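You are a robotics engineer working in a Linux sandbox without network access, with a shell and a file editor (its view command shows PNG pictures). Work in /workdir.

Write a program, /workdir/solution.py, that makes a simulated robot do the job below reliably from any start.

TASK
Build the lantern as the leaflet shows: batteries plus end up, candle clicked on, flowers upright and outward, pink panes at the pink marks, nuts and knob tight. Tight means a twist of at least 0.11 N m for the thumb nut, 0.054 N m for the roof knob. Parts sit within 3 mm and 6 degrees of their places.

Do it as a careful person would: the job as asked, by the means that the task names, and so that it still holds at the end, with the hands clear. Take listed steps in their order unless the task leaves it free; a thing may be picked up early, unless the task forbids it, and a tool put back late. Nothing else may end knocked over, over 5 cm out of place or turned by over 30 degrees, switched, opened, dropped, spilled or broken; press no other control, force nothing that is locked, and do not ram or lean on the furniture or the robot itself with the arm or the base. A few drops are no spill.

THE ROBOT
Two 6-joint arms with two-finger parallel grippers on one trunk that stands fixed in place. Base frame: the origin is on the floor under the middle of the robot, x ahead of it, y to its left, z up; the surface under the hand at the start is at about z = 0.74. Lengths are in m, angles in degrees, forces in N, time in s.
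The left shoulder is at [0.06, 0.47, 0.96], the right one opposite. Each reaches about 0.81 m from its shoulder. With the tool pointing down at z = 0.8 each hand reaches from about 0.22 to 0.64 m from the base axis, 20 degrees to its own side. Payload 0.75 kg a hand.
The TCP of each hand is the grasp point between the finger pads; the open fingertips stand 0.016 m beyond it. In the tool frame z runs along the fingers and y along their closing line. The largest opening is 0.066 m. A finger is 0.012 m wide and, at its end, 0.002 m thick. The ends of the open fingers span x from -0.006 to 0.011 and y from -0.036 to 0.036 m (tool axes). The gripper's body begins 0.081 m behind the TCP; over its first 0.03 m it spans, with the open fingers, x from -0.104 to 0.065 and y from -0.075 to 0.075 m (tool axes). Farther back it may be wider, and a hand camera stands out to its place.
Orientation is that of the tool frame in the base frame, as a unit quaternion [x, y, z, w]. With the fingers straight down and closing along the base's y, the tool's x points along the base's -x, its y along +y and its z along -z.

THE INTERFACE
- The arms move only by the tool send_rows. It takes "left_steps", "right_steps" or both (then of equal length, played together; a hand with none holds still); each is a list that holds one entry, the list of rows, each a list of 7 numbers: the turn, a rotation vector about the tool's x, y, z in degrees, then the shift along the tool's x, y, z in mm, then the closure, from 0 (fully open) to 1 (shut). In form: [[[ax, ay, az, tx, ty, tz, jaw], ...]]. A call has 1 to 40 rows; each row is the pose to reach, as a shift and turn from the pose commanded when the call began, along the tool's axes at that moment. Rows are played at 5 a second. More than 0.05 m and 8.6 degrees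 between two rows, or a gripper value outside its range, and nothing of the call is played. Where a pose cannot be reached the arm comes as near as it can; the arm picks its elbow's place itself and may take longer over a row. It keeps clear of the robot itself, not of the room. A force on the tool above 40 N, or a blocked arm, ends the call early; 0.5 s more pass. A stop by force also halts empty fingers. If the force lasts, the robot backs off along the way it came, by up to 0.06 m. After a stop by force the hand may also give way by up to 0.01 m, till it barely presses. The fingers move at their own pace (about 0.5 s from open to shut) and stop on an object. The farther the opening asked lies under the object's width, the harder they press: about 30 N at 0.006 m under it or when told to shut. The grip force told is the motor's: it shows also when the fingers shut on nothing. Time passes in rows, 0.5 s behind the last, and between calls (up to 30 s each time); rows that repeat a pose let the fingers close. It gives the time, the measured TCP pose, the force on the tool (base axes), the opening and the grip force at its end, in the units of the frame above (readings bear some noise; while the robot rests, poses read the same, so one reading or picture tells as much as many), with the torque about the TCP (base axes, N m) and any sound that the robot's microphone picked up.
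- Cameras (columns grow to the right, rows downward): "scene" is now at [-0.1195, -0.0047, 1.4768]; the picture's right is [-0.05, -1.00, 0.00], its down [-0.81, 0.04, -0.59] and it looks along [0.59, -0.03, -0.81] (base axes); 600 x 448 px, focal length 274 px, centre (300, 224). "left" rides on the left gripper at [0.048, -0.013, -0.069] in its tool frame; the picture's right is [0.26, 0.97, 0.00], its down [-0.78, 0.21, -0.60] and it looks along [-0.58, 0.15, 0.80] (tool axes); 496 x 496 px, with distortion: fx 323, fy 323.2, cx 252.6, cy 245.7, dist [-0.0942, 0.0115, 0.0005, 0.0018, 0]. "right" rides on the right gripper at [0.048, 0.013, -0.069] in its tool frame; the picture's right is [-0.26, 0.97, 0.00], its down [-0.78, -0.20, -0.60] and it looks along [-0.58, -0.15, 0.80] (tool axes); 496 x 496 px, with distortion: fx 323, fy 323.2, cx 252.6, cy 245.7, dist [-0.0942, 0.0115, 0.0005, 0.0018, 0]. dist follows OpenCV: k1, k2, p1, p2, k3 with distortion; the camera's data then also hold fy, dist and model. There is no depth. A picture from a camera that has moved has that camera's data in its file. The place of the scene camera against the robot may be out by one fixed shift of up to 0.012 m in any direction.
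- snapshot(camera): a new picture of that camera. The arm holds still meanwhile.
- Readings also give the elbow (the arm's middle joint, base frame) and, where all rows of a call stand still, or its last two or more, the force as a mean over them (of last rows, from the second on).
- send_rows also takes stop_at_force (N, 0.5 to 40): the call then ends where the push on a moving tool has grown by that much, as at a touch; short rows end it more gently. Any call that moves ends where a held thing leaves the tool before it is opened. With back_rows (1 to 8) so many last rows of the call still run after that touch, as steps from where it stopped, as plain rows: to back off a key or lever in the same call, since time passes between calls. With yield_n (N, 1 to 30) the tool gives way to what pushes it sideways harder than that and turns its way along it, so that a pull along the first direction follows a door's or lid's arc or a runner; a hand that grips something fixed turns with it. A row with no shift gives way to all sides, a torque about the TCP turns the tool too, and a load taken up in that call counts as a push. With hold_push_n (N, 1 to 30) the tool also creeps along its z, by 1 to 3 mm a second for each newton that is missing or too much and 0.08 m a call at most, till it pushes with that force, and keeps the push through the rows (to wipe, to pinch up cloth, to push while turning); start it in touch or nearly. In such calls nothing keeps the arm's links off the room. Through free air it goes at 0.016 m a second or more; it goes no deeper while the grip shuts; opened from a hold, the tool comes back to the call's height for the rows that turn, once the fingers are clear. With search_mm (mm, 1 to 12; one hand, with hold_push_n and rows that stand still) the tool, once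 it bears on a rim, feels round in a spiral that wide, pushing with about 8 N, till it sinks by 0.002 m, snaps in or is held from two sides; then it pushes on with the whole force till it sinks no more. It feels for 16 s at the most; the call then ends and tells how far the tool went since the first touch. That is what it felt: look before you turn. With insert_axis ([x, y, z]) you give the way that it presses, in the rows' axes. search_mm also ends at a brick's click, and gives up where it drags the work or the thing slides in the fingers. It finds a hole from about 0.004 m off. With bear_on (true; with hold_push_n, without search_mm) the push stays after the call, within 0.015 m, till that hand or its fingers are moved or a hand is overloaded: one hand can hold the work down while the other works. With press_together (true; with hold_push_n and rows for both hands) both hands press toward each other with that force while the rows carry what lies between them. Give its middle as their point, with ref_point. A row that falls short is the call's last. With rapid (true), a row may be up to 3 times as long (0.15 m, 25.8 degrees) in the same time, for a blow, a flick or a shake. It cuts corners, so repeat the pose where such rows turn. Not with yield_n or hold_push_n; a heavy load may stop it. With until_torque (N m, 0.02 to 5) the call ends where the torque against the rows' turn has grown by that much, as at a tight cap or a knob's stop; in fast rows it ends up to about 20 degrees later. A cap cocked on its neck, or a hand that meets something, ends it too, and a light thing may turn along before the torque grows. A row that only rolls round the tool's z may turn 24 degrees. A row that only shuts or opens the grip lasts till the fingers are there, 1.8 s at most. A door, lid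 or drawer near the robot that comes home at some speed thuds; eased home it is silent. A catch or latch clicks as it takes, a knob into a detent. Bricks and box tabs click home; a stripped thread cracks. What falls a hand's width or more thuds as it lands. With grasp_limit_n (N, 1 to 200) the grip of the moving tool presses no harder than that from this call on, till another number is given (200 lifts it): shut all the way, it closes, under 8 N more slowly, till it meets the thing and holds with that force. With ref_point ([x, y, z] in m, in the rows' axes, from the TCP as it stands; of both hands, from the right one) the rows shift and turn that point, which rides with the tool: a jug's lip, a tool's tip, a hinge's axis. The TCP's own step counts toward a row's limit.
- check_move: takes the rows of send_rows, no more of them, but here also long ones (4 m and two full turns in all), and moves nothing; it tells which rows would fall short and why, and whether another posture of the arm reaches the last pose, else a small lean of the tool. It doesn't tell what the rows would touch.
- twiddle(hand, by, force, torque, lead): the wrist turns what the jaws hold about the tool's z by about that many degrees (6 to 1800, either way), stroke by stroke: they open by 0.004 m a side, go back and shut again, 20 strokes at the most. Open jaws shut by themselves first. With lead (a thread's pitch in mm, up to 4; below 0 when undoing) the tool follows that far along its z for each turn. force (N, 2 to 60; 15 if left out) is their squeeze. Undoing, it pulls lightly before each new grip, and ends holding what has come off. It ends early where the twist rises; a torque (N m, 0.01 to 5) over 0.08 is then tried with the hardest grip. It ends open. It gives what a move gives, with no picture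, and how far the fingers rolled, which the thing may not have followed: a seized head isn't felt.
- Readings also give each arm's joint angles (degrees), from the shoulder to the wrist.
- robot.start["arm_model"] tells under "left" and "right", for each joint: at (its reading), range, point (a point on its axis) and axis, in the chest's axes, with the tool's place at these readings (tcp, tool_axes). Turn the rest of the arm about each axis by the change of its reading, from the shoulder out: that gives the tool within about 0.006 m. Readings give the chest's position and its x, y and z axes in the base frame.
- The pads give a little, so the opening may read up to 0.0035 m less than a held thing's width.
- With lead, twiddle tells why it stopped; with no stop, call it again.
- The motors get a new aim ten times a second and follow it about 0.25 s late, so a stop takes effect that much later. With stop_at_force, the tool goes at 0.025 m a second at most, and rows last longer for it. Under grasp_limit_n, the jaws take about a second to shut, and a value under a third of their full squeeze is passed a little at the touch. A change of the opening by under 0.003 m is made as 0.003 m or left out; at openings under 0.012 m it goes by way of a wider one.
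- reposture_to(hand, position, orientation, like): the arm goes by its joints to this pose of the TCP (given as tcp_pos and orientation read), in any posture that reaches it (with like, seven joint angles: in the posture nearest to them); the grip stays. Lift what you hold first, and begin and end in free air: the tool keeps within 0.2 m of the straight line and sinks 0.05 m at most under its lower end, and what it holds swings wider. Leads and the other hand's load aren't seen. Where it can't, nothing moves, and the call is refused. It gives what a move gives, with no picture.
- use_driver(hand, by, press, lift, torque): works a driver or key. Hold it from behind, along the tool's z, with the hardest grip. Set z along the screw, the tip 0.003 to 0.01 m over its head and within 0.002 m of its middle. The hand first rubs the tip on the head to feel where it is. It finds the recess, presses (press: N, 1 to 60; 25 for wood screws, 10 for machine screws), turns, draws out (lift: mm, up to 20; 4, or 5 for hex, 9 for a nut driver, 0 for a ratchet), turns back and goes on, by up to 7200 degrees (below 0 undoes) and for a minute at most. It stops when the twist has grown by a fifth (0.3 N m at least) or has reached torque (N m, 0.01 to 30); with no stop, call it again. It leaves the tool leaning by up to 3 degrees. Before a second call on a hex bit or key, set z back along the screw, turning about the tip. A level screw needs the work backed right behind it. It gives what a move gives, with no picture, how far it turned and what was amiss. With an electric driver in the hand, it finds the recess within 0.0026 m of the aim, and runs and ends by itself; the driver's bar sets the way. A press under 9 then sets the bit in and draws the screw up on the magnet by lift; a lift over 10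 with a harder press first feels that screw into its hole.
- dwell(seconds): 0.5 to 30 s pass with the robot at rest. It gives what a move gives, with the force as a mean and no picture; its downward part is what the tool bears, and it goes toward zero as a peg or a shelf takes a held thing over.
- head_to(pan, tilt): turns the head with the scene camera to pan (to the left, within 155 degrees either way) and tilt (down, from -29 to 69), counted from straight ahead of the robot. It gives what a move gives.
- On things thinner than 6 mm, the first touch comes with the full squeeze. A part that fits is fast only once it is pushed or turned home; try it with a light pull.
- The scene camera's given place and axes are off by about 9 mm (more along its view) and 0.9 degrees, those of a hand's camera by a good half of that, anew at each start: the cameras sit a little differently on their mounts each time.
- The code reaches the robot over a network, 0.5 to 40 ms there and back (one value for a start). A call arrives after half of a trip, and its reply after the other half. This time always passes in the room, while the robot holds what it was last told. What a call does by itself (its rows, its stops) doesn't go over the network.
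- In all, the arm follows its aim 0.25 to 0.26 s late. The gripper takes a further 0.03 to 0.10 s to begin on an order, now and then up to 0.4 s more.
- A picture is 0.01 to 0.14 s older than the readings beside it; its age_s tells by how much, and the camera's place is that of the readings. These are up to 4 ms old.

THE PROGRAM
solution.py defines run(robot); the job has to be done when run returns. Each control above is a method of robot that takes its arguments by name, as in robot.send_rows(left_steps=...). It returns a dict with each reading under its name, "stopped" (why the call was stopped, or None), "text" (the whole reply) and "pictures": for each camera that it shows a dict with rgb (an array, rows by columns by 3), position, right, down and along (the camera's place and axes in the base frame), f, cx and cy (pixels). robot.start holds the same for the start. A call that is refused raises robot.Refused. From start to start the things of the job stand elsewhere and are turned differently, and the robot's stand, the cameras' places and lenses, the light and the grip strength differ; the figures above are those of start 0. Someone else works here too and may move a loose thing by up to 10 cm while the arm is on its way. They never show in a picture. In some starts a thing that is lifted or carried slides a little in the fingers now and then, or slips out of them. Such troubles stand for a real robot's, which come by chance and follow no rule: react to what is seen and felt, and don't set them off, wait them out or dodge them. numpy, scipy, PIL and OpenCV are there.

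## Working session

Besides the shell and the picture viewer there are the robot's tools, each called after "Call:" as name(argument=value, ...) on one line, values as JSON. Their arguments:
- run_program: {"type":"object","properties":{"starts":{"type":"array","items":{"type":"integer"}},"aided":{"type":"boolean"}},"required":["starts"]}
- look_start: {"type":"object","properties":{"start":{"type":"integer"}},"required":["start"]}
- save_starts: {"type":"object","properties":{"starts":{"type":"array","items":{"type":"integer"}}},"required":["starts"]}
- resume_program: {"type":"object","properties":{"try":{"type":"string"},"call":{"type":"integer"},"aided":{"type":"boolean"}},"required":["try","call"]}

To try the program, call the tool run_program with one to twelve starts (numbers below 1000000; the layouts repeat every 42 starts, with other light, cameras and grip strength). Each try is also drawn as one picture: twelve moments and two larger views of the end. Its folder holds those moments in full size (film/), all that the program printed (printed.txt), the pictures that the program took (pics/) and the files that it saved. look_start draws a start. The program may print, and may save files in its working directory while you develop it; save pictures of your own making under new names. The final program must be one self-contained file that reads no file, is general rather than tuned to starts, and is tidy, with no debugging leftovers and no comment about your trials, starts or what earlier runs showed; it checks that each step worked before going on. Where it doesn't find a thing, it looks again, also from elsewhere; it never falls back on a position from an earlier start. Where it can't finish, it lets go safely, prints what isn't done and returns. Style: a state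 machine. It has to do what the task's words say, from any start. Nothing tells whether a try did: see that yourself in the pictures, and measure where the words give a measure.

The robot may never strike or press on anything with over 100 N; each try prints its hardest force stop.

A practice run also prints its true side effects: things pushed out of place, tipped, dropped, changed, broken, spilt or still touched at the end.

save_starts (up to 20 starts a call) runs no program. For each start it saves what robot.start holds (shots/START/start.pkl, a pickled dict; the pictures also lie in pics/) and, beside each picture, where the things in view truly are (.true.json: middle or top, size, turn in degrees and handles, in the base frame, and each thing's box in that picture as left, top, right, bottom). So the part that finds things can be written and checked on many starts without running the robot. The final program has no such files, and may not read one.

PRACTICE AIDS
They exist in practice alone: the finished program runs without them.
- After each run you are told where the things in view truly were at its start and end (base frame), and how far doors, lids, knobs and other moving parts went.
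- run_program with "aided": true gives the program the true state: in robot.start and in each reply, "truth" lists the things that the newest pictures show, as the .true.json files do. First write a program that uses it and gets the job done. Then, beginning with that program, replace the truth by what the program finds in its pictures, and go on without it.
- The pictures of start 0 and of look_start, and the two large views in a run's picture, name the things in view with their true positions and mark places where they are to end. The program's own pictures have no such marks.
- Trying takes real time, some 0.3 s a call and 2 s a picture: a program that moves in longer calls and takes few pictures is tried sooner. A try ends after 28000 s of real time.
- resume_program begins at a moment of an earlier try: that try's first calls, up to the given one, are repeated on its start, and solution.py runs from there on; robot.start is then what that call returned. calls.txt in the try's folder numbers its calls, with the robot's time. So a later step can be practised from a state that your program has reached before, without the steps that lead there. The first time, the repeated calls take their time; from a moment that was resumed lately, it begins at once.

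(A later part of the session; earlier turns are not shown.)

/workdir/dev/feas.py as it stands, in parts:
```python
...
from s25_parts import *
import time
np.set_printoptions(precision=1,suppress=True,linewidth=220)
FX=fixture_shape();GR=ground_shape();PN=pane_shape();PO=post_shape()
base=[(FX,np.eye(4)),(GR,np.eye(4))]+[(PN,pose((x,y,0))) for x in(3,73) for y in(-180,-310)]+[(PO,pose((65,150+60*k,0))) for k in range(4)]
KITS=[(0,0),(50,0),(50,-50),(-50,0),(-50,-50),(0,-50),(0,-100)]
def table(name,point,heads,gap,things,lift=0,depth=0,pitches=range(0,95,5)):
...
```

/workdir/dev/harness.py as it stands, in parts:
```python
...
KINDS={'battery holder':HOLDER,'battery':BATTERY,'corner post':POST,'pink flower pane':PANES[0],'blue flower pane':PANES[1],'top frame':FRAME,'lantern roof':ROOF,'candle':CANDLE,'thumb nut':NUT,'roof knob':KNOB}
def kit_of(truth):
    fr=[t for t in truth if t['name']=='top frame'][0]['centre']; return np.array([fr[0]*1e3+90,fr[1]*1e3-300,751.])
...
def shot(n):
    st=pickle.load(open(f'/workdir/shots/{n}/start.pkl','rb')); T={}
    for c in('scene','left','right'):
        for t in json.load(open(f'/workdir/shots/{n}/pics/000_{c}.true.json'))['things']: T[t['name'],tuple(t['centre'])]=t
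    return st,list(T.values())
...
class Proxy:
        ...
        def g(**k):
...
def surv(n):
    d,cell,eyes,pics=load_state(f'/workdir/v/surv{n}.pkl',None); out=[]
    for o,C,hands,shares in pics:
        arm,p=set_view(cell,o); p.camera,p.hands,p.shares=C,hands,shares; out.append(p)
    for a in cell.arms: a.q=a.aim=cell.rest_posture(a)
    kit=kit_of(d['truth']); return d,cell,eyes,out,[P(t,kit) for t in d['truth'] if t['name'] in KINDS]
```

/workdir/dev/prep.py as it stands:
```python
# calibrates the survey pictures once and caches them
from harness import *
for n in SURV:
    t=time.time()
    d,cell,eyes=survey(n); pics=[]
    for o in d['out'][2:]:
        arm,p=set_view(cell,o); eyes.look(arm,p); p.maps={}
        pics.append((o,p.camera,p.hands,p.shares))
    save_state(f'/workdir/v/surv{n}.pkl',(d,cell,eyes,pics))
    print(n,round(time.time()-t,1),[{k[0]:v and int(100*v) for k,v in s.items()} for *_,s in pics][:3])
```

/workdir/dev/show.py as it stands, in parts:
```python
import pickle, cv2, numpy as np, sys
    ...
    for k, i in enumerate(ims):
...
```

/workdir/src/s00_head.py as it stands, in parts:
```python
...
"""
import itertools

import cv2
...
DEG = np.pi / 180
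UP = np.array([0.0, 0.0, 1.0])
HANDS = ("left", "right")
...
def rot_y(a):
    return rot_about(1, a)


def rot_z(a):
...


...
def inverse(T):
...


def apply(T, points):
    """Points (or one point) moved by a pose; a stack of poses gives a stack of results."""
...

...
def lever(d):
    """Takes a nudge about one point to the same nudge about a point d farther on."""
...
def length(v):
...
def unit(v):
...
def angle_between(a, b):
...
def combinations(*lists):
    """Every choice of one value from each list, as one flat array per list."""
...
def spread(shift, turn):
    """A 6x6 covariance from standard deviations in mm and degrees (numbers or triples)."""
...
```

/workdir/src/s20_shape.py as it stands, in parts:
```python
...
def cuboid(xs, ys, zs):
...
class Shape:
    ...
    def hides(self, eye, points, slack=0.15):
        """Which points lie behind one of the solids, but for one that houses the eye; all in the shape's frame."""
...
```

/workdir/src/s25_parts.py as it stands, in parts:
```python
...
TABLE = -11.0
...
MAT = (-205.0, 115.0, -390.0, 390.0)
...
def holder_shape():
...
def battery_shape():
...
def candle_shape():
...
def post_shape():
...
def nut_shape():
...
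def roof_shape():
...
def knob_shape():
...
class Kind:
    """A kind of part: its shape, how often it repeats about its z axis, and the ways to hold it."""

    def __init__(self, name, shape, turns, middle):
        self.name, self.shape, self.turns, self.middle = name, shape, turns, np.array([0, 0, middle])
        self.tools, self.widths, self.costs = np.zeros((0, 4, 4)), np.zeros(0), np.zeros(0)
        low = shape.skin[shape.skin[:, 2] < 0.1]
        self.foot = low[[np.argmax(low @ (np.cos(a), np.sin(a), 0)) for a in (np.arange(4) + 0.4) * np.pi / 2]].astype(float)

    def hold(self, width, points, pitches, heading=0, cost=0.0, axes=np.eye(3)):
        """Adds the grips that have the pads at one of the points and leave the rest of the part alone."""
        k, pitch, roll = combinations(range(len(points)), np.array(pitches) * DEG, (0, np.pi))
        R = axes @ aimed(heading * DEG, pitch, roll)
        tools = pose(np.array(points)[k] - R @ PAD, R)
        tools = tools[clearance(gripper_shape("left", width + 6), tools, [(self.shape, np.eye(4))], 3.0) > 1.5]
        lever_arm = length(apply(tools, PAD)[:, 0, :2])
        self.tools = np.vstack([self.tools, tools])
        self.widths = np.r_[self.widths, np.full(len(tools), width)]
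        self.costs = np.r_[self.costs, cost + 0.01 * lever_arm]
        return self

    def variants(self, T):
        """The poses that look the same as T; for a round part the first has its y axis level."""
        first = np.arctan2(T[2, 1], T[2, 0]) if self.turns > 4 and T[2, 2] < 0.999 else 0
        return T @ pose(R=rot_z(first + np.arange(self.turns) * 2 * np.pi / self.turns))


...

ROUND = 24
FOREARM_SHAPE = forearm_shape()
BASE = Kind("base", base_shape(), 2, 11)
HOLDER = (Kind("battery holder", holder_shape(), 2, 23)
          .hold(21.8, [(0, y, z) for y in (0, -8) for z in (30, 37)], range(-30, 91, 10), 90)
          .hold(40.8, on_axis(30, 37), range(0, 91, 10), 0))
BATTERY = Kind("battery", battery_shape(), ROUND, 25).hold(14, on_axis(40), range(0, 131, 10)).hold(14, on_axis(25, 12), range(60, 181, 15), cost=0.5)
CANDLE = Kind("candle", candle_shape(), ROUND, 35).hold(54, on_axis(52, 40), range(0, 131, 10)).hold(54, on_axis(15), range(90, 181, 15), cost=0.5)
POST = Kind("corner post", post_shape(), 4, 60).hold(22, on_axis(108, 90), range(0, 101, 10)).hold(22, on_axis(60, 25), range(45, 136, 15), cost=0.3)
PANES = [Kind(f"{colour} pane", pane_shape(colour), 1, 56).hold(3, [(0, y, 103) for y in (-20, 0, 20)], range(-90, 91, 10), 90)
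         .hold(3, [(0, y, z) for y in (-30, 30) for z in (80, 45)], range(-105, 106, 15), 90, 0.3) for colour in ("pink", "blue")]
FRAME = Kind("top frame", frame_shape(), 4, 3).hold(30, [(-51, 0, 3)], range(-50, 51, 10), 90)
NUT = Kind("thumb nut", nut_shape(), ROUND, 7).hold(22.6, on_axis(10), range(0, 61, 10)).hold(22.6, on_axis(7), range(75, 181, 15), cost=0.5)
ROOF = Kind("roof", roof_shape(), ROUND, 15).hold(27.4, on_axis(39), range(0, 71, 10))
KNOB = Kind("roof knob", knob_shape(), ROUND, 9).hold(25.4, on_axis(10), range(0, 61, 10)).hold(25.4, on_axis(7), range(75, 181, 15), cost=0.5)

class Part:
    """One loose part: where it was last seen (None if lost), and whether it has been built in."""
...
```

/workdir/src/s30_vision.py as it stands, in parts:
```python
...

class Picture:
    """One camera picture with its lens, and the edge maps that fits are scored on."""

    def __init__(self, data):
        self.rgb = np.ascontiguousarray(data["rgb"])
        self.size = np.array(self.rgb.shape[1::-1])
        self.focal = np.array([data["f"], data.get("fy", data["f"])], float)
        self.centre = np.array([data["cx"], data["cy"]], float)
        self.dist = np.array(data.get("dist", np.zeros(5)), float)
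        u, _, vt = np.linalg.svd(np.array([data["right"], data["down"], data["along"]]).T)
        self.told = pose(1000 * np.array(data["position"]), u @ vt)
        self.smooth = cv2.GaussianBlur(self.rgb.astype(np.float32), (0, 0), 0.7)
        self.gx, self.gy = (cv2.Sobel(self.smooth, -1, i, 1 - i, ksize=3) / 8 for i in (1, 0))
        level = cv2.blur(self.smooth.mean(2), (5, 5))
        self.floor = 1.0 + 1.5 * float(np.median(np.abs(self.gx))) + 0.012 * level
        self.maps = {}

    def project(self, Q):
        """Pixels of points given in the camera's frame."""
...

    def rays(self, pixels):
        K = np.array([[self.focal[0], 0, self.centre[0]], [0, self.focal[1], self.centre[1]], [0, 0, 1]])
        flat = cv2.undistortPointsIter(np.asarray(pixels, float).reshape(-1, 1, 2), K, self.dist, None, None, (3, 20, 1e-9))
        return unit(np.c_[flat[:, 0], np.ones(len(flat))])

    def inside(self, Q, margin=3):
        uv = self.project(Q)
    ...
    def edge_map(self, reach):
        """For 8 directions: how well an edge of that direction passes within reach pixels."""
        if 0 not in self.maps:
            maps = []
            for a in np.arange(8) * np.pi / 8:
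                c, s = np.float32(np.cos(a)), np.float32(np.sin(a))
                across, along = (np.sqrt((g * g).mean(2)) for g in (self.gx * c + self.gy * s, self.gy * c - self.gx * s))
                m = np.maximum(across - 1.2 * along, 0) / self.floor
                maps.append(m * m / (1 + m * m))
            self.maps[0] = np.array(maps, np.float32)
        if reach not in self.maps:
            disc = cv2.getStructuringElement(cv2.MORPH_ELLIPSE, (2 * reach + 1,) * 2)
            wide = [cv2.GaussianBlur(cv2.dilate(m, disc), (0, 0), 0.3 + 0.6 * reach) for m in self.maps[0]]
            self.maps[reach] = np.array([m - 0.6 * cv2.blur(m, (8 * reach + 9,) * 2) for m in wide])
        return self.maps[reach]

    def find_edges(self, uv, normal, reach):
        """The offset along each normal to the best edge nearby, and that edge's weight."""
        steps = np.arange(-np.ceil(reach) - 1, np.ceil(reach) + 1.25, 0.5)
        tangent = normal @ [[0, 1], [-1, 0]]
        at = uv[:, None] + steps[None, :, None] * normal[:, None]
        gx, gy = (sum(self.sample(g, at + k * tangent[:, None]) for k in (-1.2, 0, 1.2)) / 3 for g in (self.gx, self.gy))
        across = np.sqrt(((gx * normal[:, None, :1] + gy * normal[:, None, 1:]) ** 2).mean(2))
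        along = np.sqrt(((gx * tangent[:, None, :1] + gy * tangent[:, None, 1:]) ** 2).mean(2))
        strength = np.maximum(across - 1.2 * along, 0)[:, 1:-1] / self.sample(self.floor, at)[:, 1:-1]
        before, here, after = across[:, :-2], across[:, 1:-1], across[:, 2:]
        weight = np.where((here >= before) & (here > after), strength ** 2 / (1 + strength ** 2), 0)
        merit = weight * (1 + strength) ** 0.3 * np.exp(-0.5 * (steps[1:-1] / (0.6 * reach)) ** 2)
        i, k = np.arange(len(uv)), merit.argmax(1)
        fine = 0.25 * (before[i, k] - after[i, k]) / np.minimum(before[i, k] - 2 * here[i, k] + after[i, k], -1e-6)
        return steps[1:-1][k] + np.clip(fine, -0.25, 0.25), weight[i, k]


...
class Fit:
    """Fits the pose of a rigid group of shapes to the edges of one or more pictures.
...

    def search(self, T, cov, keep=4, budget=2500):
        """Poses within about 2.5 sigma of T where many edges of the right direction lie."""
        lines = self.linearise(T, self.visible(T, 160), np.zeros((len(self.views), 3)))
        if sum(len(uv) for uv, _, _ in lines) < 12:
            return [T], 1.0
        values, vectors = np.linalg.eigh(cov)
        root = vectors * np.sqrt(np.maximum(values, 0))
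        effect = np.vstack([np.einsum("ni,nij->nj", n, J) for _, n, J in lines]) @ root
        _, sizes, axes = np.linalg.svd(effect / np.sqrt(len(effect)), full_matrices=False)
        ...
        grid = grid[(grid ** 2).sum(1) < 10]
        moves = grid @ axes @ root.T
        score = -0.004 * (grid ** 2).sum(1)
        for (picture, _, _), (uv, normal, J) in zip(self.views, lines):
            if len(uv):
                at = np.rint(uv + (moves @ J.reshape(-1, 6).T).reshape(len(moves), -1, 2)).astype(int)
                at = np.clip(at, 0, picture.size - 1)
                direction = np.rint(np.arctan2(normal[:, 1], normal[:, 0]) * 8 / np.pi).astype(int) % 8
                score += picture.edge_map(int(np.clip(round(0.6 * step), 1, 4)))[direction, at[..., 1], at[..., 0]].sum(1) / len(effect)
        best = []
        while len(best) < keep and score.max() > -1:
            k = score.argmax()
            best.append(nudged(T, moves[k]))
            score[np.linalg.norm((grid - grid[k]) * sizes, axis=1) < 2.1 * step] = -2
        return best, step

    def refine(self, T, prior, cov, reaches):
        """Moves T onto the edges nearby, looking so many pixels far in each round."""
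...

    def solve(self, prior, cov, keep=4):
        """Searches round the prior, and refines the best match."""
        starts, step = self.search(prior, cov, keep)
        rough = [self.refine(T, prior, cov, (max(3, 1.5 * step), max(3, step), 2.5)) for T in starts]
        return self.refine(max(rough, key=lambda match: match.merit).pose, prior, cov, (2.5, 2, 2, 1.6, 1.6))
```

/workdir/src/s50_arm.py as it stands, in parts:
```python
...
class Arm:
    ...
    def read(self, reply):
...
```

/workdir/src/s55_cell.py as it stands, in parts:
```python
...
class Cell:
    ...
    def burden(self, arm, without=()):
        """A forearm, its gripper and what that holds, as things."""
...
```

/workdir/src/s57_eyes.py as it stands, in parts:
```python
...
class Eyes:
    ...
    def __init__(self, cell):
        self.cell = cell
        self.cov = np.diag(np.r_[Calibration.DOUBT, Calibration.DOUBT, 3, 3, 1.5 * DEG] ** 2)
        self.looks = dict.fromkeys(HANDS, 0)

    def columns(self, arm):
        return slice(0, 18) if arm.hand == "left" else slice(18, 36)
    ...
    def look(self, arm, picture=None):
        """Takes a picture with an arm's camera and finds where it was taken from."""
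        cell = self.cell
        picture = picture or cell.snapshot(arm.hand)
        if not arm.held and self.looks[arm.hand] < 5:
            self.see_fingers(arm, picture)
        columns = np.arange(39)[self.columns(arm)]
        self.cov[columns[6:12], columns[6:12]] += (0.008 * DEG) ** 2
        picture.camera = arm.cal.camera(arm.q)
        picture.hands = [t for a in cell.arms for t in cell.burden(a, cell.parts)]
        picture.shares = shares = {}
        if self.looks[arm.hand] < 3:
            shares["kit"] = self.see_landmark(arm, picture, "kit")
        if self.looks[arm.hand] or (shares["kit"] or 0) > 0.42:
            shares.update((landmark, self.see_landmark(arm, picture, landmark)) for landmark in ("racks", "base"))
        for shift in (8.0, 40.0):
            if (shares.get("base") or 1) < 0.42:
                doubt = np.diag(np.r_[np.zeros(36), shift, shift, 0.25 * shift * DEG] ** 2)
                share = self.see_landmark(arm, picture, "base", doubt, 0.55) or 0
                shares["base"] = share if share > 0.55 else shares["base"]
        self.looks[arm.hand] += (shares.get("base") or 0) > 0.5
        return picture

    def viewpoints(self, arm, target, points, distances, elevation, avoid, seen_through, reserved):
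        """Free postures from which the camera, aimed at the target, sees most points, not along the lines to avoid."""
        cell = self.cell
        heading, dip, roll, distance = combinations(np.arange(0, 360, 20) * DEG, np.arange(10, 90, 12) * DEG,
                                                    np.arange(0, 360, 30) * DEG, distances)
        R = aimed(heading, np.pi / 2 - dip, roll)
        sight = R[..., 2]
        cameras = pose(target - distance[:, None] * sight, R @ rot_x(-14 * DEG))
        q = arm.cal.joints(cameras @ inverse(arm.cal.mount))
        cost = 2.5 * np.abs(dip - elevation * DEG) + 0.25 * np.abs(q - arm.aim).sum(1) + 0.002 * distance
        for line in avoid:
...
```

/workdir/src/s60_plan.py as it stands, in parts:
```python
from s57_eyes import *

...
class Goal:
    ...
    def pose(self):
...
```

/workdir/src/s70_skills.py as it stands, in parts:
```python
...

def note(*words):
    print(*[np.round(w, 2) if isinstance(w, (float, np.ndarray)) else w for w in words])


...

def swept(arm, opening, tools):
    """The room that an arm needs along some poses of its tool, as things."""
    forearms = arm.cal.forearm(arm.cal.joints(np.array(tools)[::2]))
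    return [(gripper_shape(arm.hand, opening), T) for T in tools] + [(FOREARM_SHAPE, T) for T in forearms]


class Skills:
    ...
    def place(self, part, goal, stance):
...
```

View /workdir/v/a.png

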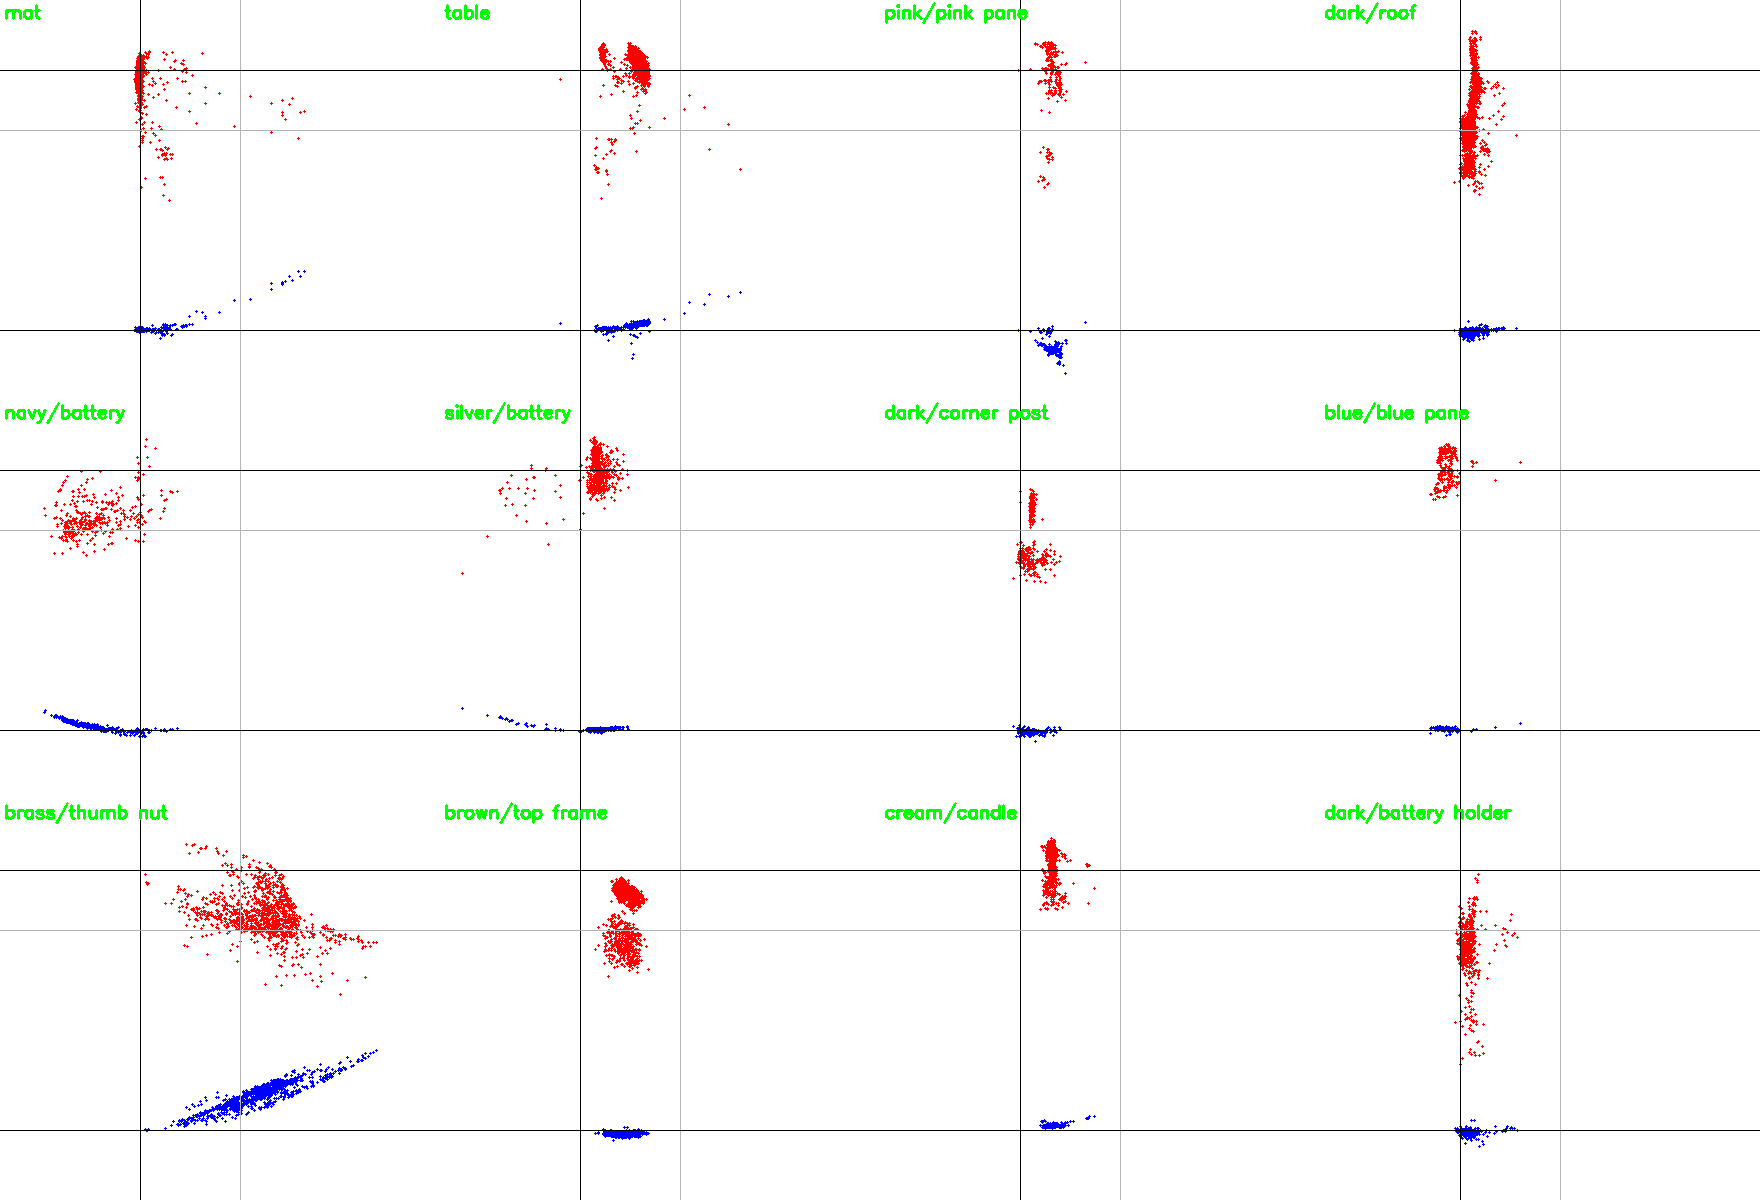

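```bash
cd /workdir/dev; python - <<'EOF'
from harness import *
for n in range(42):
    st,T=shot(n); kit=kit_of(T); out=[]
    for t in T:
        k=KINDS.get(t['name'])
        if k in (HOLDER,BATTERY,CANDLE,NUT,ROOF,KNOB):
            c=np.array(t['centre'])*1e3-kit; z=c[2]-t['size'][2]*500
            odd=t['tilt']>3 or min(abs(z),abs(z+11))>1.5
            if odd and not (k is CANDLE and abs(t['tilt']-90)<3 and abs(c[2]-27)<1): out.append(f"{k.name[-6:]}({c[0]:.0f},{c[1]:.0f},{c[2]:.0f}) t{t['tilt']:.0f}")
    print(n,' '.join(out))
print([t for t in T if 'nut' in t['name']][:1])
EOF
```

```text
0 
1 holder(-222,-101,14) t12
2 attery(-233,-266,-4) t90 mb nut(-215,-198,-2) t32
3 mb nut(-215,-128,1) t90
4 
5 holder(-82,-410,18) t18
6 
7 
8 roof(51,429,19) t4
9 attery(143,-133,-4) t90 mb nut(-217,-218,0) t90
10 attery(-235,-232,-4) t90
11 
12 holder(-122,-405,19) t22 attery(144,-111,-4) t90
13 holder(-219,46,19) t25
14 
15 
16 
17 
18 holder(-221,89,18) t24
19 holder(-233,-56,14) t11
20 
21 holder(-229,-6,17) t18
22 
23 roof(157,311,19) t4
24 
25 holder(141,-306,14) t11
26 
27 holder(-227,-48,14) t12
28 holder(-223,-61,19) t38
29 
30 
31 
32 
33 attery(143,-80,-4) t90 mb nut(-214,-198,-2) t33
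34 attery(-233,116,-4) t90
35 holder(-229,-50,13) t10 mb nut(-215,-225,-2) t30
36 roof(71,419,22) t11
37 roof(152,363,19) t4
38 
39 mb nut(-213,-146,0) t52
40 
41 holder(-3,-415,17) t17 mb nut(-213,-208,0) t52
[{'name': 'thumb nut', 'centre': [0.411, -0.131, 0.757], 'size': [0.023, 0.023, 0.012], 'yaw': -5.0, 'tilt': 0, 'foot_top_z': [0.751, 0.763], 'box': [436, 19, 467, 49]}]
```

```bash
cd /workdir; python - <<'EOF'
s=open('src/s00_head.py').read()
s=s.replace('import itertools\n','import copy\nimport itertools\nfrom functools import cached_property\n')
open('src/s00_head.py','w').write(s)

s=open('src/s30_vision.py').read()
s=s.replace('''class Picture:
    """One camera picture with its lens, and the edge maps that fits are scored on."""
''','''COLOURS = {
    "dark": ((-5, 0.035, -0.07), (-0.3, 0.26, 0.03)), "silver": ((-0.6, 0.06, -0.04), (1, 0.3, 0.04)),
    "navy": ((-2, -2, -0.04), (0.2, -0.25, 0.3)), "cream": ((-0.7, 0.24, 0.005), (1, 0.42, 0.08)),
    "brass": ((-3, 0.72, 0.11), (1, 4, 1.5)), "brown": ((-2, 0.3, -0.08), (-0.1, 0.65, 0.005)),
    "pink": ((-1.5, 0.15, -0.5), (1, 0.8, -0.07)), "blue": ((-1, -0.8, -0.04), (1, -0.06, 0.08))}


def likeness(rgb, mat, colour):
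    """From 0 to 1: how well the brightness, warmth and greenness of pixels, against the mat's, keep to a colour's bounds."""
    tone = np.log((rgb + 4) / (mat + 4)) @ np.array([[1 / 3, 1, -0.5], [1 / 3, 0, 1], [1 / 3, -1, -0.5]])
    low, high = COLOURS[colour]
    return np.clip(0.5 + np.minimum(tone - low, high - tone) / (0.3, 0.06, 0.03), 0, 1).min(-1)


class Picture:
    """One camera picture with its lens, and the edge maps that fits are scored on.

    A look adds the camera's true pose, the hands' shapes, the mat's colour and the shares of the landmarks found.
    """
''')
s=s.replace('''        self.smooth = cv2.GaussianBlur(self.rgb.astype(np.float32), (0, 0), 0.7)
        self.gx, self.gy = (cv2.Sobel(self.smooth, -1, i, 1 - i, ksize=3) / 8 for i in (1, 0))
        level = cv2.blur(self.smooth.mean(2), (5, 5))
        self.floor = 1.0 + 1.5 * float(np.median(np.abs(self.gx))) + 0.012 * level
        self.maps = {}
''','''        self.camera, self.hands, self.mat, self.shares = self.told, [], None, {}
        self.maps = {}
        self.grain = float(np.median(np.abs(self.slopes[0][::2, ::2])))

    @cached_property
    def smooth(self):
        return cv2.GaussianBlur(self.rgb.astype(np.float32), (0, 0), 0.7)

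    @cached_property
    def slopes(self):
        return [cv2.Sobel(self.smooth, -1, i, 1 - i, ksize=3) / 8 for i in (1, 0)]

    @cached_property
    def floor(self):
        """The slope from which an edge begins to count."""
        return 1.0 + 1.5 * self.grain + 0.012 * cv2.blur(self.smooth.mean(2), (5, 5))

    def cut(self, points=None):
        """A copy without the maps, of the whole picture or of the piece that shows the points."""
        piece = copy.copy(self)
        piece.maps = {}
        for name in ("smooth", "slopes", "floor"):
            piece.__dict__.pop(name, None)
        if points is not None:
            uv = self.pixels(points)
            low = np.clip(uv.min(0) - 20, 0, self.size - 40).astype(int)
            high = np.clip(uv.max(0) + 20, low + 40, self.size).astype(int)
            piece.rgb, piece.size, piece.centre = self.rgb[low[1]:high[1], low[0]:high[0]], high - low, self.centre - low
        return piece

    def pixels(self, points):
        return self.project(apply(inverse(self.camera), points))

    def colours(self, points):
        uv = np.clip(np.rint(self.pixels(points)).astype(int), 0, self.size - 1)
        return cv2.blur(self.rgb, (3, 3))[uv[:, 1], uv[:, 0]].astype(float)

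    def shows(self, points, things, slack=-1.0):
        """Which of the points are in the picture, and not behind the hands or the things."""
        k = np.flatnonzero(self.inside(apply(inverse(self.camera), points)))
        for shape, T in self.hands + things:
            back = inverse(T)
            k = k[~shape.hides(apply(back, self.camera[:3, 3]), apply(back, points[k]), slack)]
        return np.isin(np.arange(len(points)), k)
''')
s=s.replace('''    def rays(self, pixels):
        K = np.array([[self.focal[0], 0, self.centre[0]], [0, self.focal[1], self.centre[1]], [0, 0, 1]])
        flat = cv2.undistortPointsIter(np.asarray(pixels, float).reshape(-1, 1, 2), K, self.dist, None, None, (3, 20, 1e-9))
        return unit(np.c_[flat[:, 0], np.ones(len(flat))])

''','')
s=s.replace('''        if 0 not in self.maps:
            maps = []
''','''        if 0 not in self.maps:
            maps, (gx, gy) = [], self.slopes
''')
s=s.replace("(self.gx * c + self.gy * s, self.gy * c - self.gx * s)","(gx * c + gy * s, gy * c - gx * s)")
s=s.replace("for g in (self.gx, self.gy))","for g in self.slopes)")
s=s.replace("self.maps[0] = np.array(maps, np.float32)","self.maps[0] = np.uint8(255 * np.array(maps))")
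s=s.replace('''cv2.GaussianBlur(cv2.dilate(m, disc), (0, 0), 0.3 + 0.6 * reach) for m in self.maps[0]]
            self.maps[reach] = np.array([m - 0.6 * cv2.blur(m, (8 * reach + 9,) * 2) for m in wide])''','''cv2.GaussianBlur(cv2.dilate(m, disc), (0, 0), 0.3 + 0.6 * reach) for m in self.maps[0]]
            self.maps[reach] = np.int8([0.5 * m - 0.3 * cv2.blur(m, (8 * reach + 9,) * 2) for m in wide])''')
s=s.replace("[direction, at[..., 1], at[..., 0]].sum(1) / len(effect)","[direction, at[..., 1], at[..., 0]].sum(1) / (127 * len(effect))")
s=s.replace('''    def solve(self, prior, cov, keep=4):
        """Searches round the prior, and refines the best match."""
        starts, step = self.search(prior, cov, keep)
        rough = [self.refine(T, prior, cov, (max(3, 1.5 * step), max(3, step), 2.5)) for T in starts]
        return self.refine(max(rough, key=lambda match: match.merit).pose, prior, cov, (2.5, 2, 2, 1.6, 1.6))''','''    def rough(self, prior, cov, keep, budget=2500):
        """The best match round the prior, not yet refined to the end."""
        starts, step = self.search(prior, cov, keep, budget)
        return max((self.refine(T, prior, cov, (max(3, 1.5 * step), max(3, step), 2.5)) for T in starts), key=lambda match: match.merit)

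    def finish(self, T, prior, cov):
        return self.refine(T, prior, cov, (2.5, 2, 2, 1.6, 1.6))

    def solve(self, prior, cov, keep=4):
        return self.finish(self.rough(prior, cov, keep).pose, prior, cov)''')
s=s.replace("def search(self, T, cov, keep=4, budget=2500):","def search(self, T, cov, keep, budget):")
open('src/s30_vision.py','w').write(s)

s=open('src/s57_eyes.py').read()
s=s.replace('''        self.looks = dict.fromkeys(HANDS, 0)
''','''        self.looks = dict.fromkeys(HANDS, 0)
        self.mats = dict.fromkeys(HANDS, np.array([125.0, 135, 145]))
''')
s=s.replace('''        picture.shares = shares = {}
''','''        shares = picture.shares
''')
s=s.replace('''        self.looks[arm.hand] += (shares.get("base") or 0) > 0.5
        return picture
''','''        self.looks[arm.hand] += (shares.get("base") or 0) > 0.5
        picture.mat = self.see_mat(arm, picture)
        return picture

    def see_mat(self, arm, picture):
        """The colour of the bare mat, in this picture if it shows enough of it."""
        x, y = combinations(np.arange(MAT[0] + 15, MAT[1] - 10, 20), np.arange(MAT[2] + 15, MAT[3] - 10, 20))
        points = np.c_[x, y, 0 * x + 1]
        points = points[picture.shows(points, self.cell.things() + [t for arm in self.cell.arms for t in self.cell.burden(arm)], -0.5)]
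        if len(points) > 40:
            self.mats[arm.hand] = np.median(picture.colours(points), axis=0)
        return self.mats[arm.hand]
''')
open('src/s57_eyes.py','w').write(s)

s=open('src/s25_parts.py').read()
s=s.replace('''    """A kind of part: its shape, how often it repeats about its z axis, and the ways to hold it."""

    def __init__(self, name, shape, turns, middle):
        self.name, self.shape, self.turns, self.middle = name, shape, turns, np.array([0, 0, middle])
''','''    """A kind of part: its shape, how often it repeats about its z axis, the ways it rests and the ways to hold it.

    Each way to rest is a tilt, in degrees, after a turn about the part's axis.
    """

    def __init__(self, name, shape, turns, middle, rests=((0, 0),)):
        self.name, self.shape, self.turns, self.middle = name, shape, turns, np.array([0, 0, middle])
        self.rests = [rot_y(tilt * DEG) @ rot_z(turn * DEG) for tilt, turn in rests]
        self.radius = length(shape.skin - self.middle).max()
''')
s=s.replace('Kind("battery holder", holder_shape(), 2, 23)','Kind("battery holder", holder_shape(), 2, 23, ((0, 0), (113, 0), (100, 90), (180, 0)))')
s=s.replace('battery_shape(), ROUND, 25)','battery_shape(), ROUND, 25, ANY_WAY)')
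s=s.replace('candle_shape(), ROUND, 35)','candle_shape(), ROUND, 35, ANY_WAY[:2])')
s=s.replace('post_shape(), 4, 60)','post_shape(), 4, 60, ANY_WAY[:2])')
s=s.replace('nut_shape(), ROUND, 7)','nut_shape(), ROUND, 7, ANY_WAY)')
s=s.replace('roof_shape(), ROUND, 15)','roof_shape(), ROUND, 15, ((0, 0), (130, 0)))')
s=s.replace('knob_shape(), ROUND, 9)','knob_shape(), ROUND, 9, ANY_WAY)')
s=s.replace('ROUND = 24\n','ROUND = 24\nANY_WAY = (0, 0), (90, 0), (180, 0)\n')
open('src/s25_parts.py','w').write(s)
EOF
cat > src/s58_find.py <<'EOF'
from s57_eyes import *


# ---------------------------------------------------------------- finding loose parts

CELL = 4.0


class Sighting:
    """A guess at what lies somewhere and how, with the share of its edges and of its colours that the pictures bear out."""

    def __init__(self, kind, prior, cov, cost):
        self.kind, self.prior, self.cov, self.cost = kind, prior, cov, cost
        self.pose, self.edges, self.colour, self.views, self.merit = prior, 0.0, 0.0, 0, -1.0

    def take(self, match, colour):
        self.pose, self.edges, self.colour, self.views = match.pose, match.share, colour, int((match.shares > 0.35).sum())
        self.merit = match.merit + 0.4 * colour - self.cost

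    @property
    def likely(self):
        return self.edges > 0.42 and self.colour > 0.4 and self.edges + 0.4 * self.colour > 0.7


class Finder:
    """Finds loose parts: colours say where to look, and edges say what lies there and how."""

    def __init__(self, cell, eyes):
        self.cell, self.eyes = cell, eyes
        x, y = np.meshgrid(np.arange(-252, 210, CELL), np.arange(-500, 490, CELL), indexing="ij")
        self.grid, self.grid_size = np.c_[x.ravel(), y.ravel(), 0 * x.ravel()], x.shape

    def floor(self, points):
        """The height of what is under the points: table, mat, racks or the base's deck."""
        cell, z = self.cell, np.full(len(points), TABLE)
        for solids, T in ((cell.ground[0].solids + cell.racks[0].solids, np.eye(4)), (BASE.shape.solids[:1], cell.base.pose)):
            local = apply(inverse(T), points)[:, :2]
            for _, skin, _, _ in solids:
                over = ((local > skin.min(0)[:2]) & (local < skin.max(0)[:2])).all(1)
                z[over] = np.maximum(z[over], skin[:, 2].max())
        return z

    def blur(self, values, sigma):
        return cv2.GaussianBlur(np.float32(values).reshape(self.grid_size), (0, 0), sigma / CELL).ravel()

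    def spots(self, kind, pictures):
        """Places where the pictures show a part's colours and nothing known accounts for them, the best first."""
        size = min(np.ptp(kind.shape.skin, axis=0).min() / 2, 14.0)
        points = self.grid + (self.floor(self.grid) + max(size, 5.0))[:, None] * UP
        colours = {patch[0] for patch in kind.shape.patches}
        votes = [np.max([likeness(rgb, p.mat, colour) for colour in colours], 0) for p in pictures for rgb in [p.colours(points)]]
        votes = np.array([vote * p.inside(apply(inverse(p.camera), points)) for p, vote in zip(pictures, votes)])
        k = np.flatnonzero(votes.max(0) > 0.3)
        things = self.cell.things()
        seen = np.array([p.shows(points[k], things, -2.5) for p in pictures])
        score = np.zeros(len(points))
        score[k] = (votes[:, k] * seen).sum(0) / (seen.sum(0) + 0.6)
        score = self.blur(score ** 2, 0.55 * size + 1)
        found = []
        while score.max() > 0.1 and len(found) < 8:
            found.append((score.max(), points[score.argmax()]))
            score[length(points - found[-1][1]) < 0.7 * kind.radius + 6] = 0
        return found

    def guesses(self, kind, point, doubt, leaning):
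        """The ways a part may rest near a point: flat, or leaning in the given directions."""
        reach = doubt + 0.2 * kind.radius * (doubt > 4)
        for n, rest in enumerate(kind.rests):
            period = 360 // kind.turns if abs(rest[2, 2]) > 0.99 else 360
            yaws = np.arange(0, period, 30) * DEG if period > 30 else [0.0]
            for yaw, (heading, lean) in itertools.product(yaws, [(0, 0)] + leaning * (n == 0)):
                R = rot_z(heading) @ rot_y(lean) @ rot_z(yaw - heading) @ rest
                skin = (kind.shape.skin - kind.middle) @ R.T + point * (1, 1, 0)
                lift = self.floor(skin) - skin[:, 2]
                for z in {round(lift.max(), 1), round(lift.max() if lean else self.floor(point[None])[0] - skin[:, 2].min(), 1)}:
                    J = lever(-R @ kind.middle)
                    cov = spread((reach, reach, 2.5 if lean else 0.6), (6 if lean else 0.8, 6 if lean else 0.8, 10 if len(yaws) > 1 else 0.1))
                    yield Sighting(kind, pose(np.r_[point[:2], z] - R @ kind.middle, R), J @ cov @ J.T, 0.03 * (lean > 0) + 0.02 * (n > 0))

    def painted(self, kind, T, views):
        """The share of a part's visible surface that has its colour."""
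        right = whole = 0.0
        for picture, camera, others in views:
            eye = apply(inverse(T), camera[:3, 3])
            for colour, middles, areas in kind.shape.patches:
                sight = unit(eye - middles)
                weight = np.sum(areas * sight, 1) * (np.sum(unit(areas) * sight, 1) > 0.25) * ~kind.shape.hides(eye, middles + 0.5 * sight)
                points = apply(T, middles[weight > 0])
                weight = weight[weight > 0] * picture.shows(points, others)
                right, whole = right + weight @ likeness(picture.colours(points), picture.mat, colour), whole + weight.sum()
        return right / max(whole, 1.0)

    def identify(self, kinds, point, doubt, pictures, without=()):
        """The best sighting of one of the kinds near a point, or None if no picture shows the place."""
        radius = max(kind.radius for kind in kinds)
        around = point + cuboid(*[(-1, 0, 1)] * 3) * (radius + 2.5 * doubt)
        core = point + cuboid((-1, 0, 1), (-1, 0, 1), (0, 1)) * 0.4 * radius
        things = [thing for thing in self.cell.things(without) if thing is not self.cell.ground]
        merits = [p.shows(core, things).mean() ** 2 / length(p.camera[:3, 3] - point) for p in pictures]
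        views = []
        for k in np.argsort(merits)[::-1][:3]:
            if merits[k] > 4e-4:
                piece, eye = pictures[k].cut(around), pictures[k].camera[:3, 3]
                near = [(shape, T) for shape, T in things + piece.hands
                        if shape.hides(apply(inverse(T), eye), apply(inverse(T), around), -0.5 * radius - doubt).any()]
                piece.hands = []
                views.append((piece, piece.camera, near))
        if not views:
            return None
        edges = [(np.pi, point[0] - MAT[0]), (0, MAT[1] - point[0]), (-np.pi / 2, point[1] - MAT[2]), (np.pi / 2, MAT[3] - point[1])]
        sightings = []
        for kind in kinds:
            leaning = [(heading, lean * DEG) for heading, inside in edges if -kind.radius - doubt < inside < doubt + 3
                       for lean in ((7, 20, 33) if kind.radius > 20 else (20, 35, 50, 65))]
            fit, guesses = Fit(views, [(kind.shape, np.eye(4))], (0.7, 0.01)), list(self.guesses(kind, point, doubt, leaning))
            for guess in guesses:
                match = fit.rough(guess.prior, guess.cov, 1, 600)
                guess.take(match, self.painted(kind, match.pose, views) if match.share > 0.25 else 0.0)
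            for guess in sorted(guesses, key=lambda g: -g.merit)[:4]:
                match = fit.finish(guess.pose, guess.prior, guess.cov)
                guess.take(match, self.painted(kind, match.pose, views))
                sightings.append(guess)
        self.last = sorted(sightings, key=lambda s: -s.merit)
        return max(sightings, key=lambda s: s.merit)

    def detect(self, pictures):
        """Gives a pose to each lost part that at least two pictures show; returns the places that need a closer look."""
        unsure = []
        for group in ((ROOF,), (FRAME,), (CANDLE,), (POST,), (HOLDER,), (PANES[0],), (PANES[1],), (NUT, KNOB), (BATTERY,)):
            tried = []
            while True:
                lost = [part for part in self.cell.parts if part.pose is None and part.kind in group]
                spots = [(score, p) for score, p in (self.spots(group[0], pictures) if lost else []) if all(length(p - q) > 12 for q in tried)]
                if not spots or len(tried) > len(lost) + 5:
                    break
                tried.append(spots[0][1])
                t0 = time.time()
                best = self.identify(group, tried[-1], 4.5, pictures)
                if best:
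                    note("  spot", group[0].name, spots[0][0], tried[-1], [(s.kind.name[-4:], int(100 * s.edges), int(100 * s.colour), s.views, int(angle_between(s.pose[:3, 2], UP) / DEG)) for s in self.last[:4]], best.likely, time.time() - t0)
                part = best and best.likely and next((part for part in lost if part.kind is best.kind), None)
                if part and best.views > 1:
                    part.pose = best.pose
                elif part or spots[0][0] > 0.25:
                    unsure.append(tried[-1])
        return unsure
EOF
python - <<'EOF'
s=open('/workdir/src/s70_skills.py').read()
a=s.index('def note('); b=s.index('def swept(')
dbg=s[a:b]
open('/workdir/src/s70_skills.py','w').write(s[:a]+s[b:])
h=open('/workdir/src/s00_head.py').read()
open('/workdir/src/s00_head.py','w').write(h+'\n\n# DEBUG\nimport time\n'+dbg.rstrip()+'\n')
p=open('/workdir/src/s60_plan.py').read().replace('from s57_eyes','from s58_find'); open('/workdir/src/s60_plan.py','w').write(p)
EOF
cd dev; sed -i 's/pics.append((o,p.camera,p.hands,p.shares))/pics.append((o,p.camera,p.hands,p.shares,p.mat))/; s/for \*_,s in pics/for *_,s,_ in pics/' prep.py; sed -i 's/for o,C,hands,shares in pics:/for o,C,hands,shares,mat in pics:/; s/p.camera,p.hands,p.shares=C,hands,shares; out.append(p)/p.camera,p.hands,p.shares,p.mat=C,hands,shares,mat; out.append(p.cut())/' harness.py; python prep.py
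cat > findtest.py <<'EOF'
from harness import *
for n in map(int,sys.argv[1:]):
    d,cell,eyes,pics,parts=surv(n); t=time.time(); print('start',n)
    cell.parts+=[Part(k,None) for k in (HOLDER,BATTERY,BATTERY,CANDLE,NUT,NUT,NUT,NUT,ROOF,KNOB)]
    f=Finder(cell,eyes); u=f.detect(pics); print(' unsure',np.round(u),round(time.time()-t,1),'s')
    for p in cell.parts[-10:]:
        if p.pose is None: print('  LOST',p.kind.name); continue
        q=min([q for q in parts if q.kind is p.kind],key=lambda q:length(q.middle-p.middle),default=None)
        if q and 3<length(q.middle-p.middle)<20 or q and abs(q.pose[2,2]-p.pose[2,2])>.2: print('  OFF',p.kind.name,p.middle,q.middle,p.pose[:3,2],q.pose[:3,2])
    for q in parts:
        if not any(p.kind is q.kind and p.pose is not None and length(q.middle-p.middle)<20 for p in cell.parts): print('  MISSED',q.kind.name,q.middle)
EOF
python findtest.py 7 0
```

```text
0 3.4 [{'k': 63, 'r': 67, 'b': 64}, {'k': 63, 'r': 70, 'b': 66}, {'k': 61, 'r': 64, 'b': 66}]
1 3.3 [{'k': 65, 'r': 68, 'b': 66}, {'k': 62, 'r': 69, 'b': 65}, {'k': 61, 'r': 56, 'b': 64}]
2 3.3 [{'k': 66, 'r': 71, 'b': 67}, {'k': 66, 'r': 72, 'b': 68}, {'k': 64, 'r': 58, 'b': 64}]
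3 3.5 [{'k': 36}, {'k': 71, 'r': 75, 'b': 74}, {'k': 63, 'r': 68, 'b': 69}]
7 3.2 [{'k': 69, 'r': 74, 'b': 71}, {'k': 70, 'r': 79, 'b': 72}, {'k': 67, 'r': 71, 'b': 66}]
11 3.3 [{'k': 66, 'r': 70, 'b': 68}, {'k': 65, 'r': 71, 'b': 67}, {'k': 60, 'r': 62, 'b': 61}]
16 3.1 [{'k': 69, 'r': 77, 'b': 71}, {'k': 69, 'r': 79, 'b': 71}, {'k': 65, 'r': 68, 'b': 64}]
22 3.1 [{'k': 61, 'r': 64, 'b': 62}, {'k': 61, 'r': 74, 'b': 63}, {'k': 61, 'r': 62, 'b': 62}]
27 3.2 [{'k': 56, 'r': 73, 'b': 59}, {'k': 54, 'r': 70, 'b': 57}, {'k': 61, 'r': 66, 'b': 56}]
33 2.9 [{'k': 72, 'r': 78, 'b': 73}, {'k': 72, 'r': 82, 'b': 75}, {'k': 70, 'r': 72, 'b': 67}]
38 3.2 [{'k': 74, 'r': 77, 'b': 74}, {'k': 74, 'r': 76, 'b': 77}, {'k': 70, 'r': 60, 'b': 73}]
41 3.1 [{'k': 73, 'r': 82, 'b': 74}, {'k': 69, 'r': 77, 'b': 75}, {'k': 71, 'r': 73, 'b': 75}]
start 7
  spot roof 0.7815688 [-104.  136.   14.] [('roof', 75, 98, 3, 0), ('roof', 18, 93, 0, 130), ('roof', 20, 84, 0, 130), ('roof', 16, 91, 0, 130)] True 0.57
  spot candle 0.7718336 [ -80. -252.   14.] [('ndle', 57, 92, 3, 0), ('ndle', 18, 86, 0, 89), ('ndle', 16, 86, 0, 89), ('ndle', 15, 82, 0, 90)] True 0.47
  spot battery holder 0.5953032 [ -52. -160.   14.] [('lder', 67, 78, 3, 0), ('lder', 67, 78, 3, 0), ('lder', 32, 84, 1, 0), ('lder', 34, 66, 2, 0)] True 1.17
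  spot thumb nut 0.6774979 [-200. -204.    6.] [(' nut', 75, 95, 3, 0), (' nut', 75, 95, 3, 1), (' nut', 53, 91, 3, 179), (' nut', 32, 95, 2, 33)] True 0.82
  spot thumb nut 0.6759025 [-232. -116.   -5.] [(' nut', 65, 100, 3, 0), (' nut', 52, 100, 3, 179), ('knob', 32, 87, 0, 0), ('knob', 33, 87, 1, 179)] True 0.66
  spot thumb nut 0.6471343 [-148. -296.    6.] [(' nut', 85, 97, 3, 0), (' nut', 64, 89, 3, 179), ('knob', 42, 82, 3, 0), (' nut', 39, 83, 2, 90)] True 0.66
  spot thumb nut 0.5995849 [-156. -252.    6.] [(' nut', 85, 96, 3, 0), (' nut', 58, 94, 3, 179), (' nut', 39, 96, 1, 89), (' nut', 35, 95, 1, 90)] True 0.63
  spot thumb nut 0.56828445 [ -44. -336.    6.] [('knob', 79, 97, 3, 0), ('knob', 50, 93, 3, 179), (' nut', 44, 98, 2, 0), ('knob', 41, 94, 2, 89)] True 0.76
  spot battery 0.7712148 [208.    -8.    -4.34] [('tery', 37, 22, 2, 90), ('tery', 34, 13, 2, 179), ('tery', 34, 14, 1, 90), ('tery', 32, 1, 1, 0)] False 0.29
  spot battery 0.6330339 [204.   -32.    -4.34] [('tery', 28, 100, 1, 89), ('tery', 27, 73, 1, 90), ('tery', 32, 47, 1, 1), ('tery', 34, 19, 1, 178)] False 0.32
  spot battery 0.6189837 [208.    20.    -4.34] [('tery', 32, 34, 1, 89), ('tery', 48, 0, 2, 90), ('tery', 25, 47, 0, 89), ('tery', 24, 42, 0, 90)] False 0.28
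  spot battery 0.58355707 [ 196.   -132.     -4.34] [('tery', 31, 44, 1, 0), ('tery', 38, 27, 2, 89), ('tery', 28, 55, 1, 89), ('tery', 37, 23, 2, 90)] False 0.35
  spot battery 0.5320139 [ 192.   -108.     -4.34] [('tery', 48, 20, 3, 89), ('tery', 48, 19, 3, 90), ('tery', 25, 19, 0, 89), ('tery', 26, 18, 0, 90)] False 0.39
  spot battery 0.5156334 [196.   -72.    -4.34] [('tery', 28, 21, 0, 90), ('tery', 28, 19, 0, 89), ('tery', 28, 19, 0, 90), ('tery', 28, 18, 0, 90)] False 0.36
  spot battery 0.45936802 [208.    48.    -4.34] [('tery', 25, 98, 0, 89), ('tery', 29, 61, 1, 89), ('tery', 26, 69, 0, 89), ('tery', 25, 0, 0, 90)] False 0.31
  spot battery 0.40419212 [ 16.   196.     6.66] [('tery', 66, 97, 3, 0), ('tery', 62, 18, 3, 179), ('tery', 20, 30, 1, 90), ('tery', 19, 2, 1, 89)] True 0.38
 unsure [[ 208.   -8.   -4.]
 [ 204.  -32.   -4.]
 [ 208.   20.   -4.]
 [ 196. -132.   -4.]
 [ 192. -108.   -4.]
 [ 196.  -72.   -4.]
 [ 208.   48.   -4.]] 10.7 s
  LOST battery
  MISSED battery [-217. -291.   14.]
start 0
  spot roof 0.78568834 [-108.  140.   14.] [('roof', 60, 89, 3, 0), ('roof', 20, 97, 1, 130), ('roof', 17, 93, 0, 130), ('roof', 15, 94, 0, 130)] True 0.51
  spot candle 0.7755321 [ -84. -304.   14.] [('ndle', 70, 95, 3, 89), ('ndle', 70, 95, 3, 89), ('ndle', 56, 96, 3, 88), ('ndle', 56, 96, 3, 88)] True 0.47
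  spot battery holder 0.3278184 [192. -80.   3.] [('lder', 20, 54, 0, 179), ('lder', 22, 20, 0, 0), ('lder', 22, 11, 0, 0), ('lder', 18, 23, 0, 113)] False 1.05
  spot battery holder 0.24276973 [ 180. -252.    3.] [('lder', 64, 52, 3, 0), ('lder', 64, 52, 3, 0), ('lder', 30, 50, 0, 0), ('lder', 29, 43, 0, 0)] True 1.05
  spot thumb nut 0.6806829 [-144. -372.    6.] [('knob', 67, 94, 3, 0), ('knob', 48, 98, 3, 179), (' nut', 37, 99, 1, 0), (' nut', 30, 98, 1, 179)] True 0.69
  spot thumb nut 0.67460406 [-232. -208.   -5.] [(' nut', 68, 99, 3, 0), (' nut', 53, 100, 3, 179), ('knob', 33, 88, 1, 0), (' nut', 25, 94, 1, 89)] True 0.58
  spot thumb nut 0.64225596 [-196.  -52.    6.] [(' nut', 76, 95, 3, 0), (' nut', 54, 91, 3, 179), (' nut', 31, 94, 1, 89), ('knob', 32, 83, 1, 0)] True 0.63
  spot thumb nut 0.62865406 [-200. -148.    6.] [(' nut', 66, 97, 3, 0), (' nut', 66, 97, 3, 0), (' nut', 49, 94, 3, 179), ('knob', 32, 86, 1, 0)] True 0.71
  spot thumb nut 0.6124068 [-172. -316.    6.] [(' nut', 74, 89, 3, 0), (' nut', 56, 78, 3, 179), ('knob', 40, 72, 1, 0), (' nut', 30, 82, 1, 89)] True 0.59
  spot battery 0.81988627 [172.   -16.    -4.34] [('tery', 18, 43, 0, 0), ('tery', 21, 35, 1, 89), ('tery', 20, 26, 0, 89), ('tery', 22, 11, 1, 90)] False 0.31
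  spot battery 0.79334056 [208.    92.    -4.34] [('tery', 27, 24, 0, 89), ('tery', 28, 12, 0, 90), ('tery', 20, 30, 0, 89), ('tery', 16, 0, 0, 90)] False 0.33
  spot battery 0.7811101 [180.    64.    -4.34] [('tery', 35, 25, 2, 90), ('tery', 21, 30, 1, 90), ('tery', 26, 0, 1, 0), ('tery', 24, 4, 0, 179)] False 0.31
  spot battery 0.77416867 [208.   176.    -4.34] [('tery', 22, 42, 0, 89), ('tery', 24, 23, 0, 90), ('tery', 26, 13, 0, 89), ('tery', 20, 0, 0, 90)] False 0.27
  spot battery 0.73686457 [208.   268.    -4.34] [('tery', 33, 33, 1, 90), ('tery', 33, 33, 1, 90), ('tery', 33, 28, 1, 89), ('tery', 33, 28, 1, 89)] False 0.33
  spot battery 0.7271164 [168.     8.    -4.34] [('tery', 33, 19, 0, 89), ('tery', 24, 23, 0, 179), ('tery', 20, 26, 0, 89), ('tery', 19, 0, 0, 0)] False 0.32
  spot battery 0.6931639 [196.   -24.    -4.34] [('tery', 17, 44, 0, 0), ('tery', 19, 34, 1, 90), ('tery', 19, 22, 0, 89), ('tery', 19, 20, 0, 179)] False 0.28
  spot battery 0.6881091 [184.   128.    -4.34] [('tery', 24, 9, 0, 90), ('tery', 19, 13, 0, 89), ('tery', 19, 11, 0, 89), ('tery', 19, 0, 0, 0)] False 0.34
 unsure [[192. -80.   3.]
 [172. -16.  -4.]
 [208.  92.  -4.]
 [180.  64.  -4.]
 [208. 176.  -4.]
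 [208. 268.  -4.]
 [168.   8.  -4.]
 [196. -24.  -4.]
 [184. 128.  -4.]] 11.2 s
  LOST battery
  LOST battery
  OFF candle [ -78.58 -303.06   27.1 ] [ -93.21 -306.07   27.  ] [-0.96 -0.28  0.02] [0.96 0.28 0.  ]
  MISSED battery [146. 162.  -4.]
  MISSED battery [  43. -157.   25.]
```

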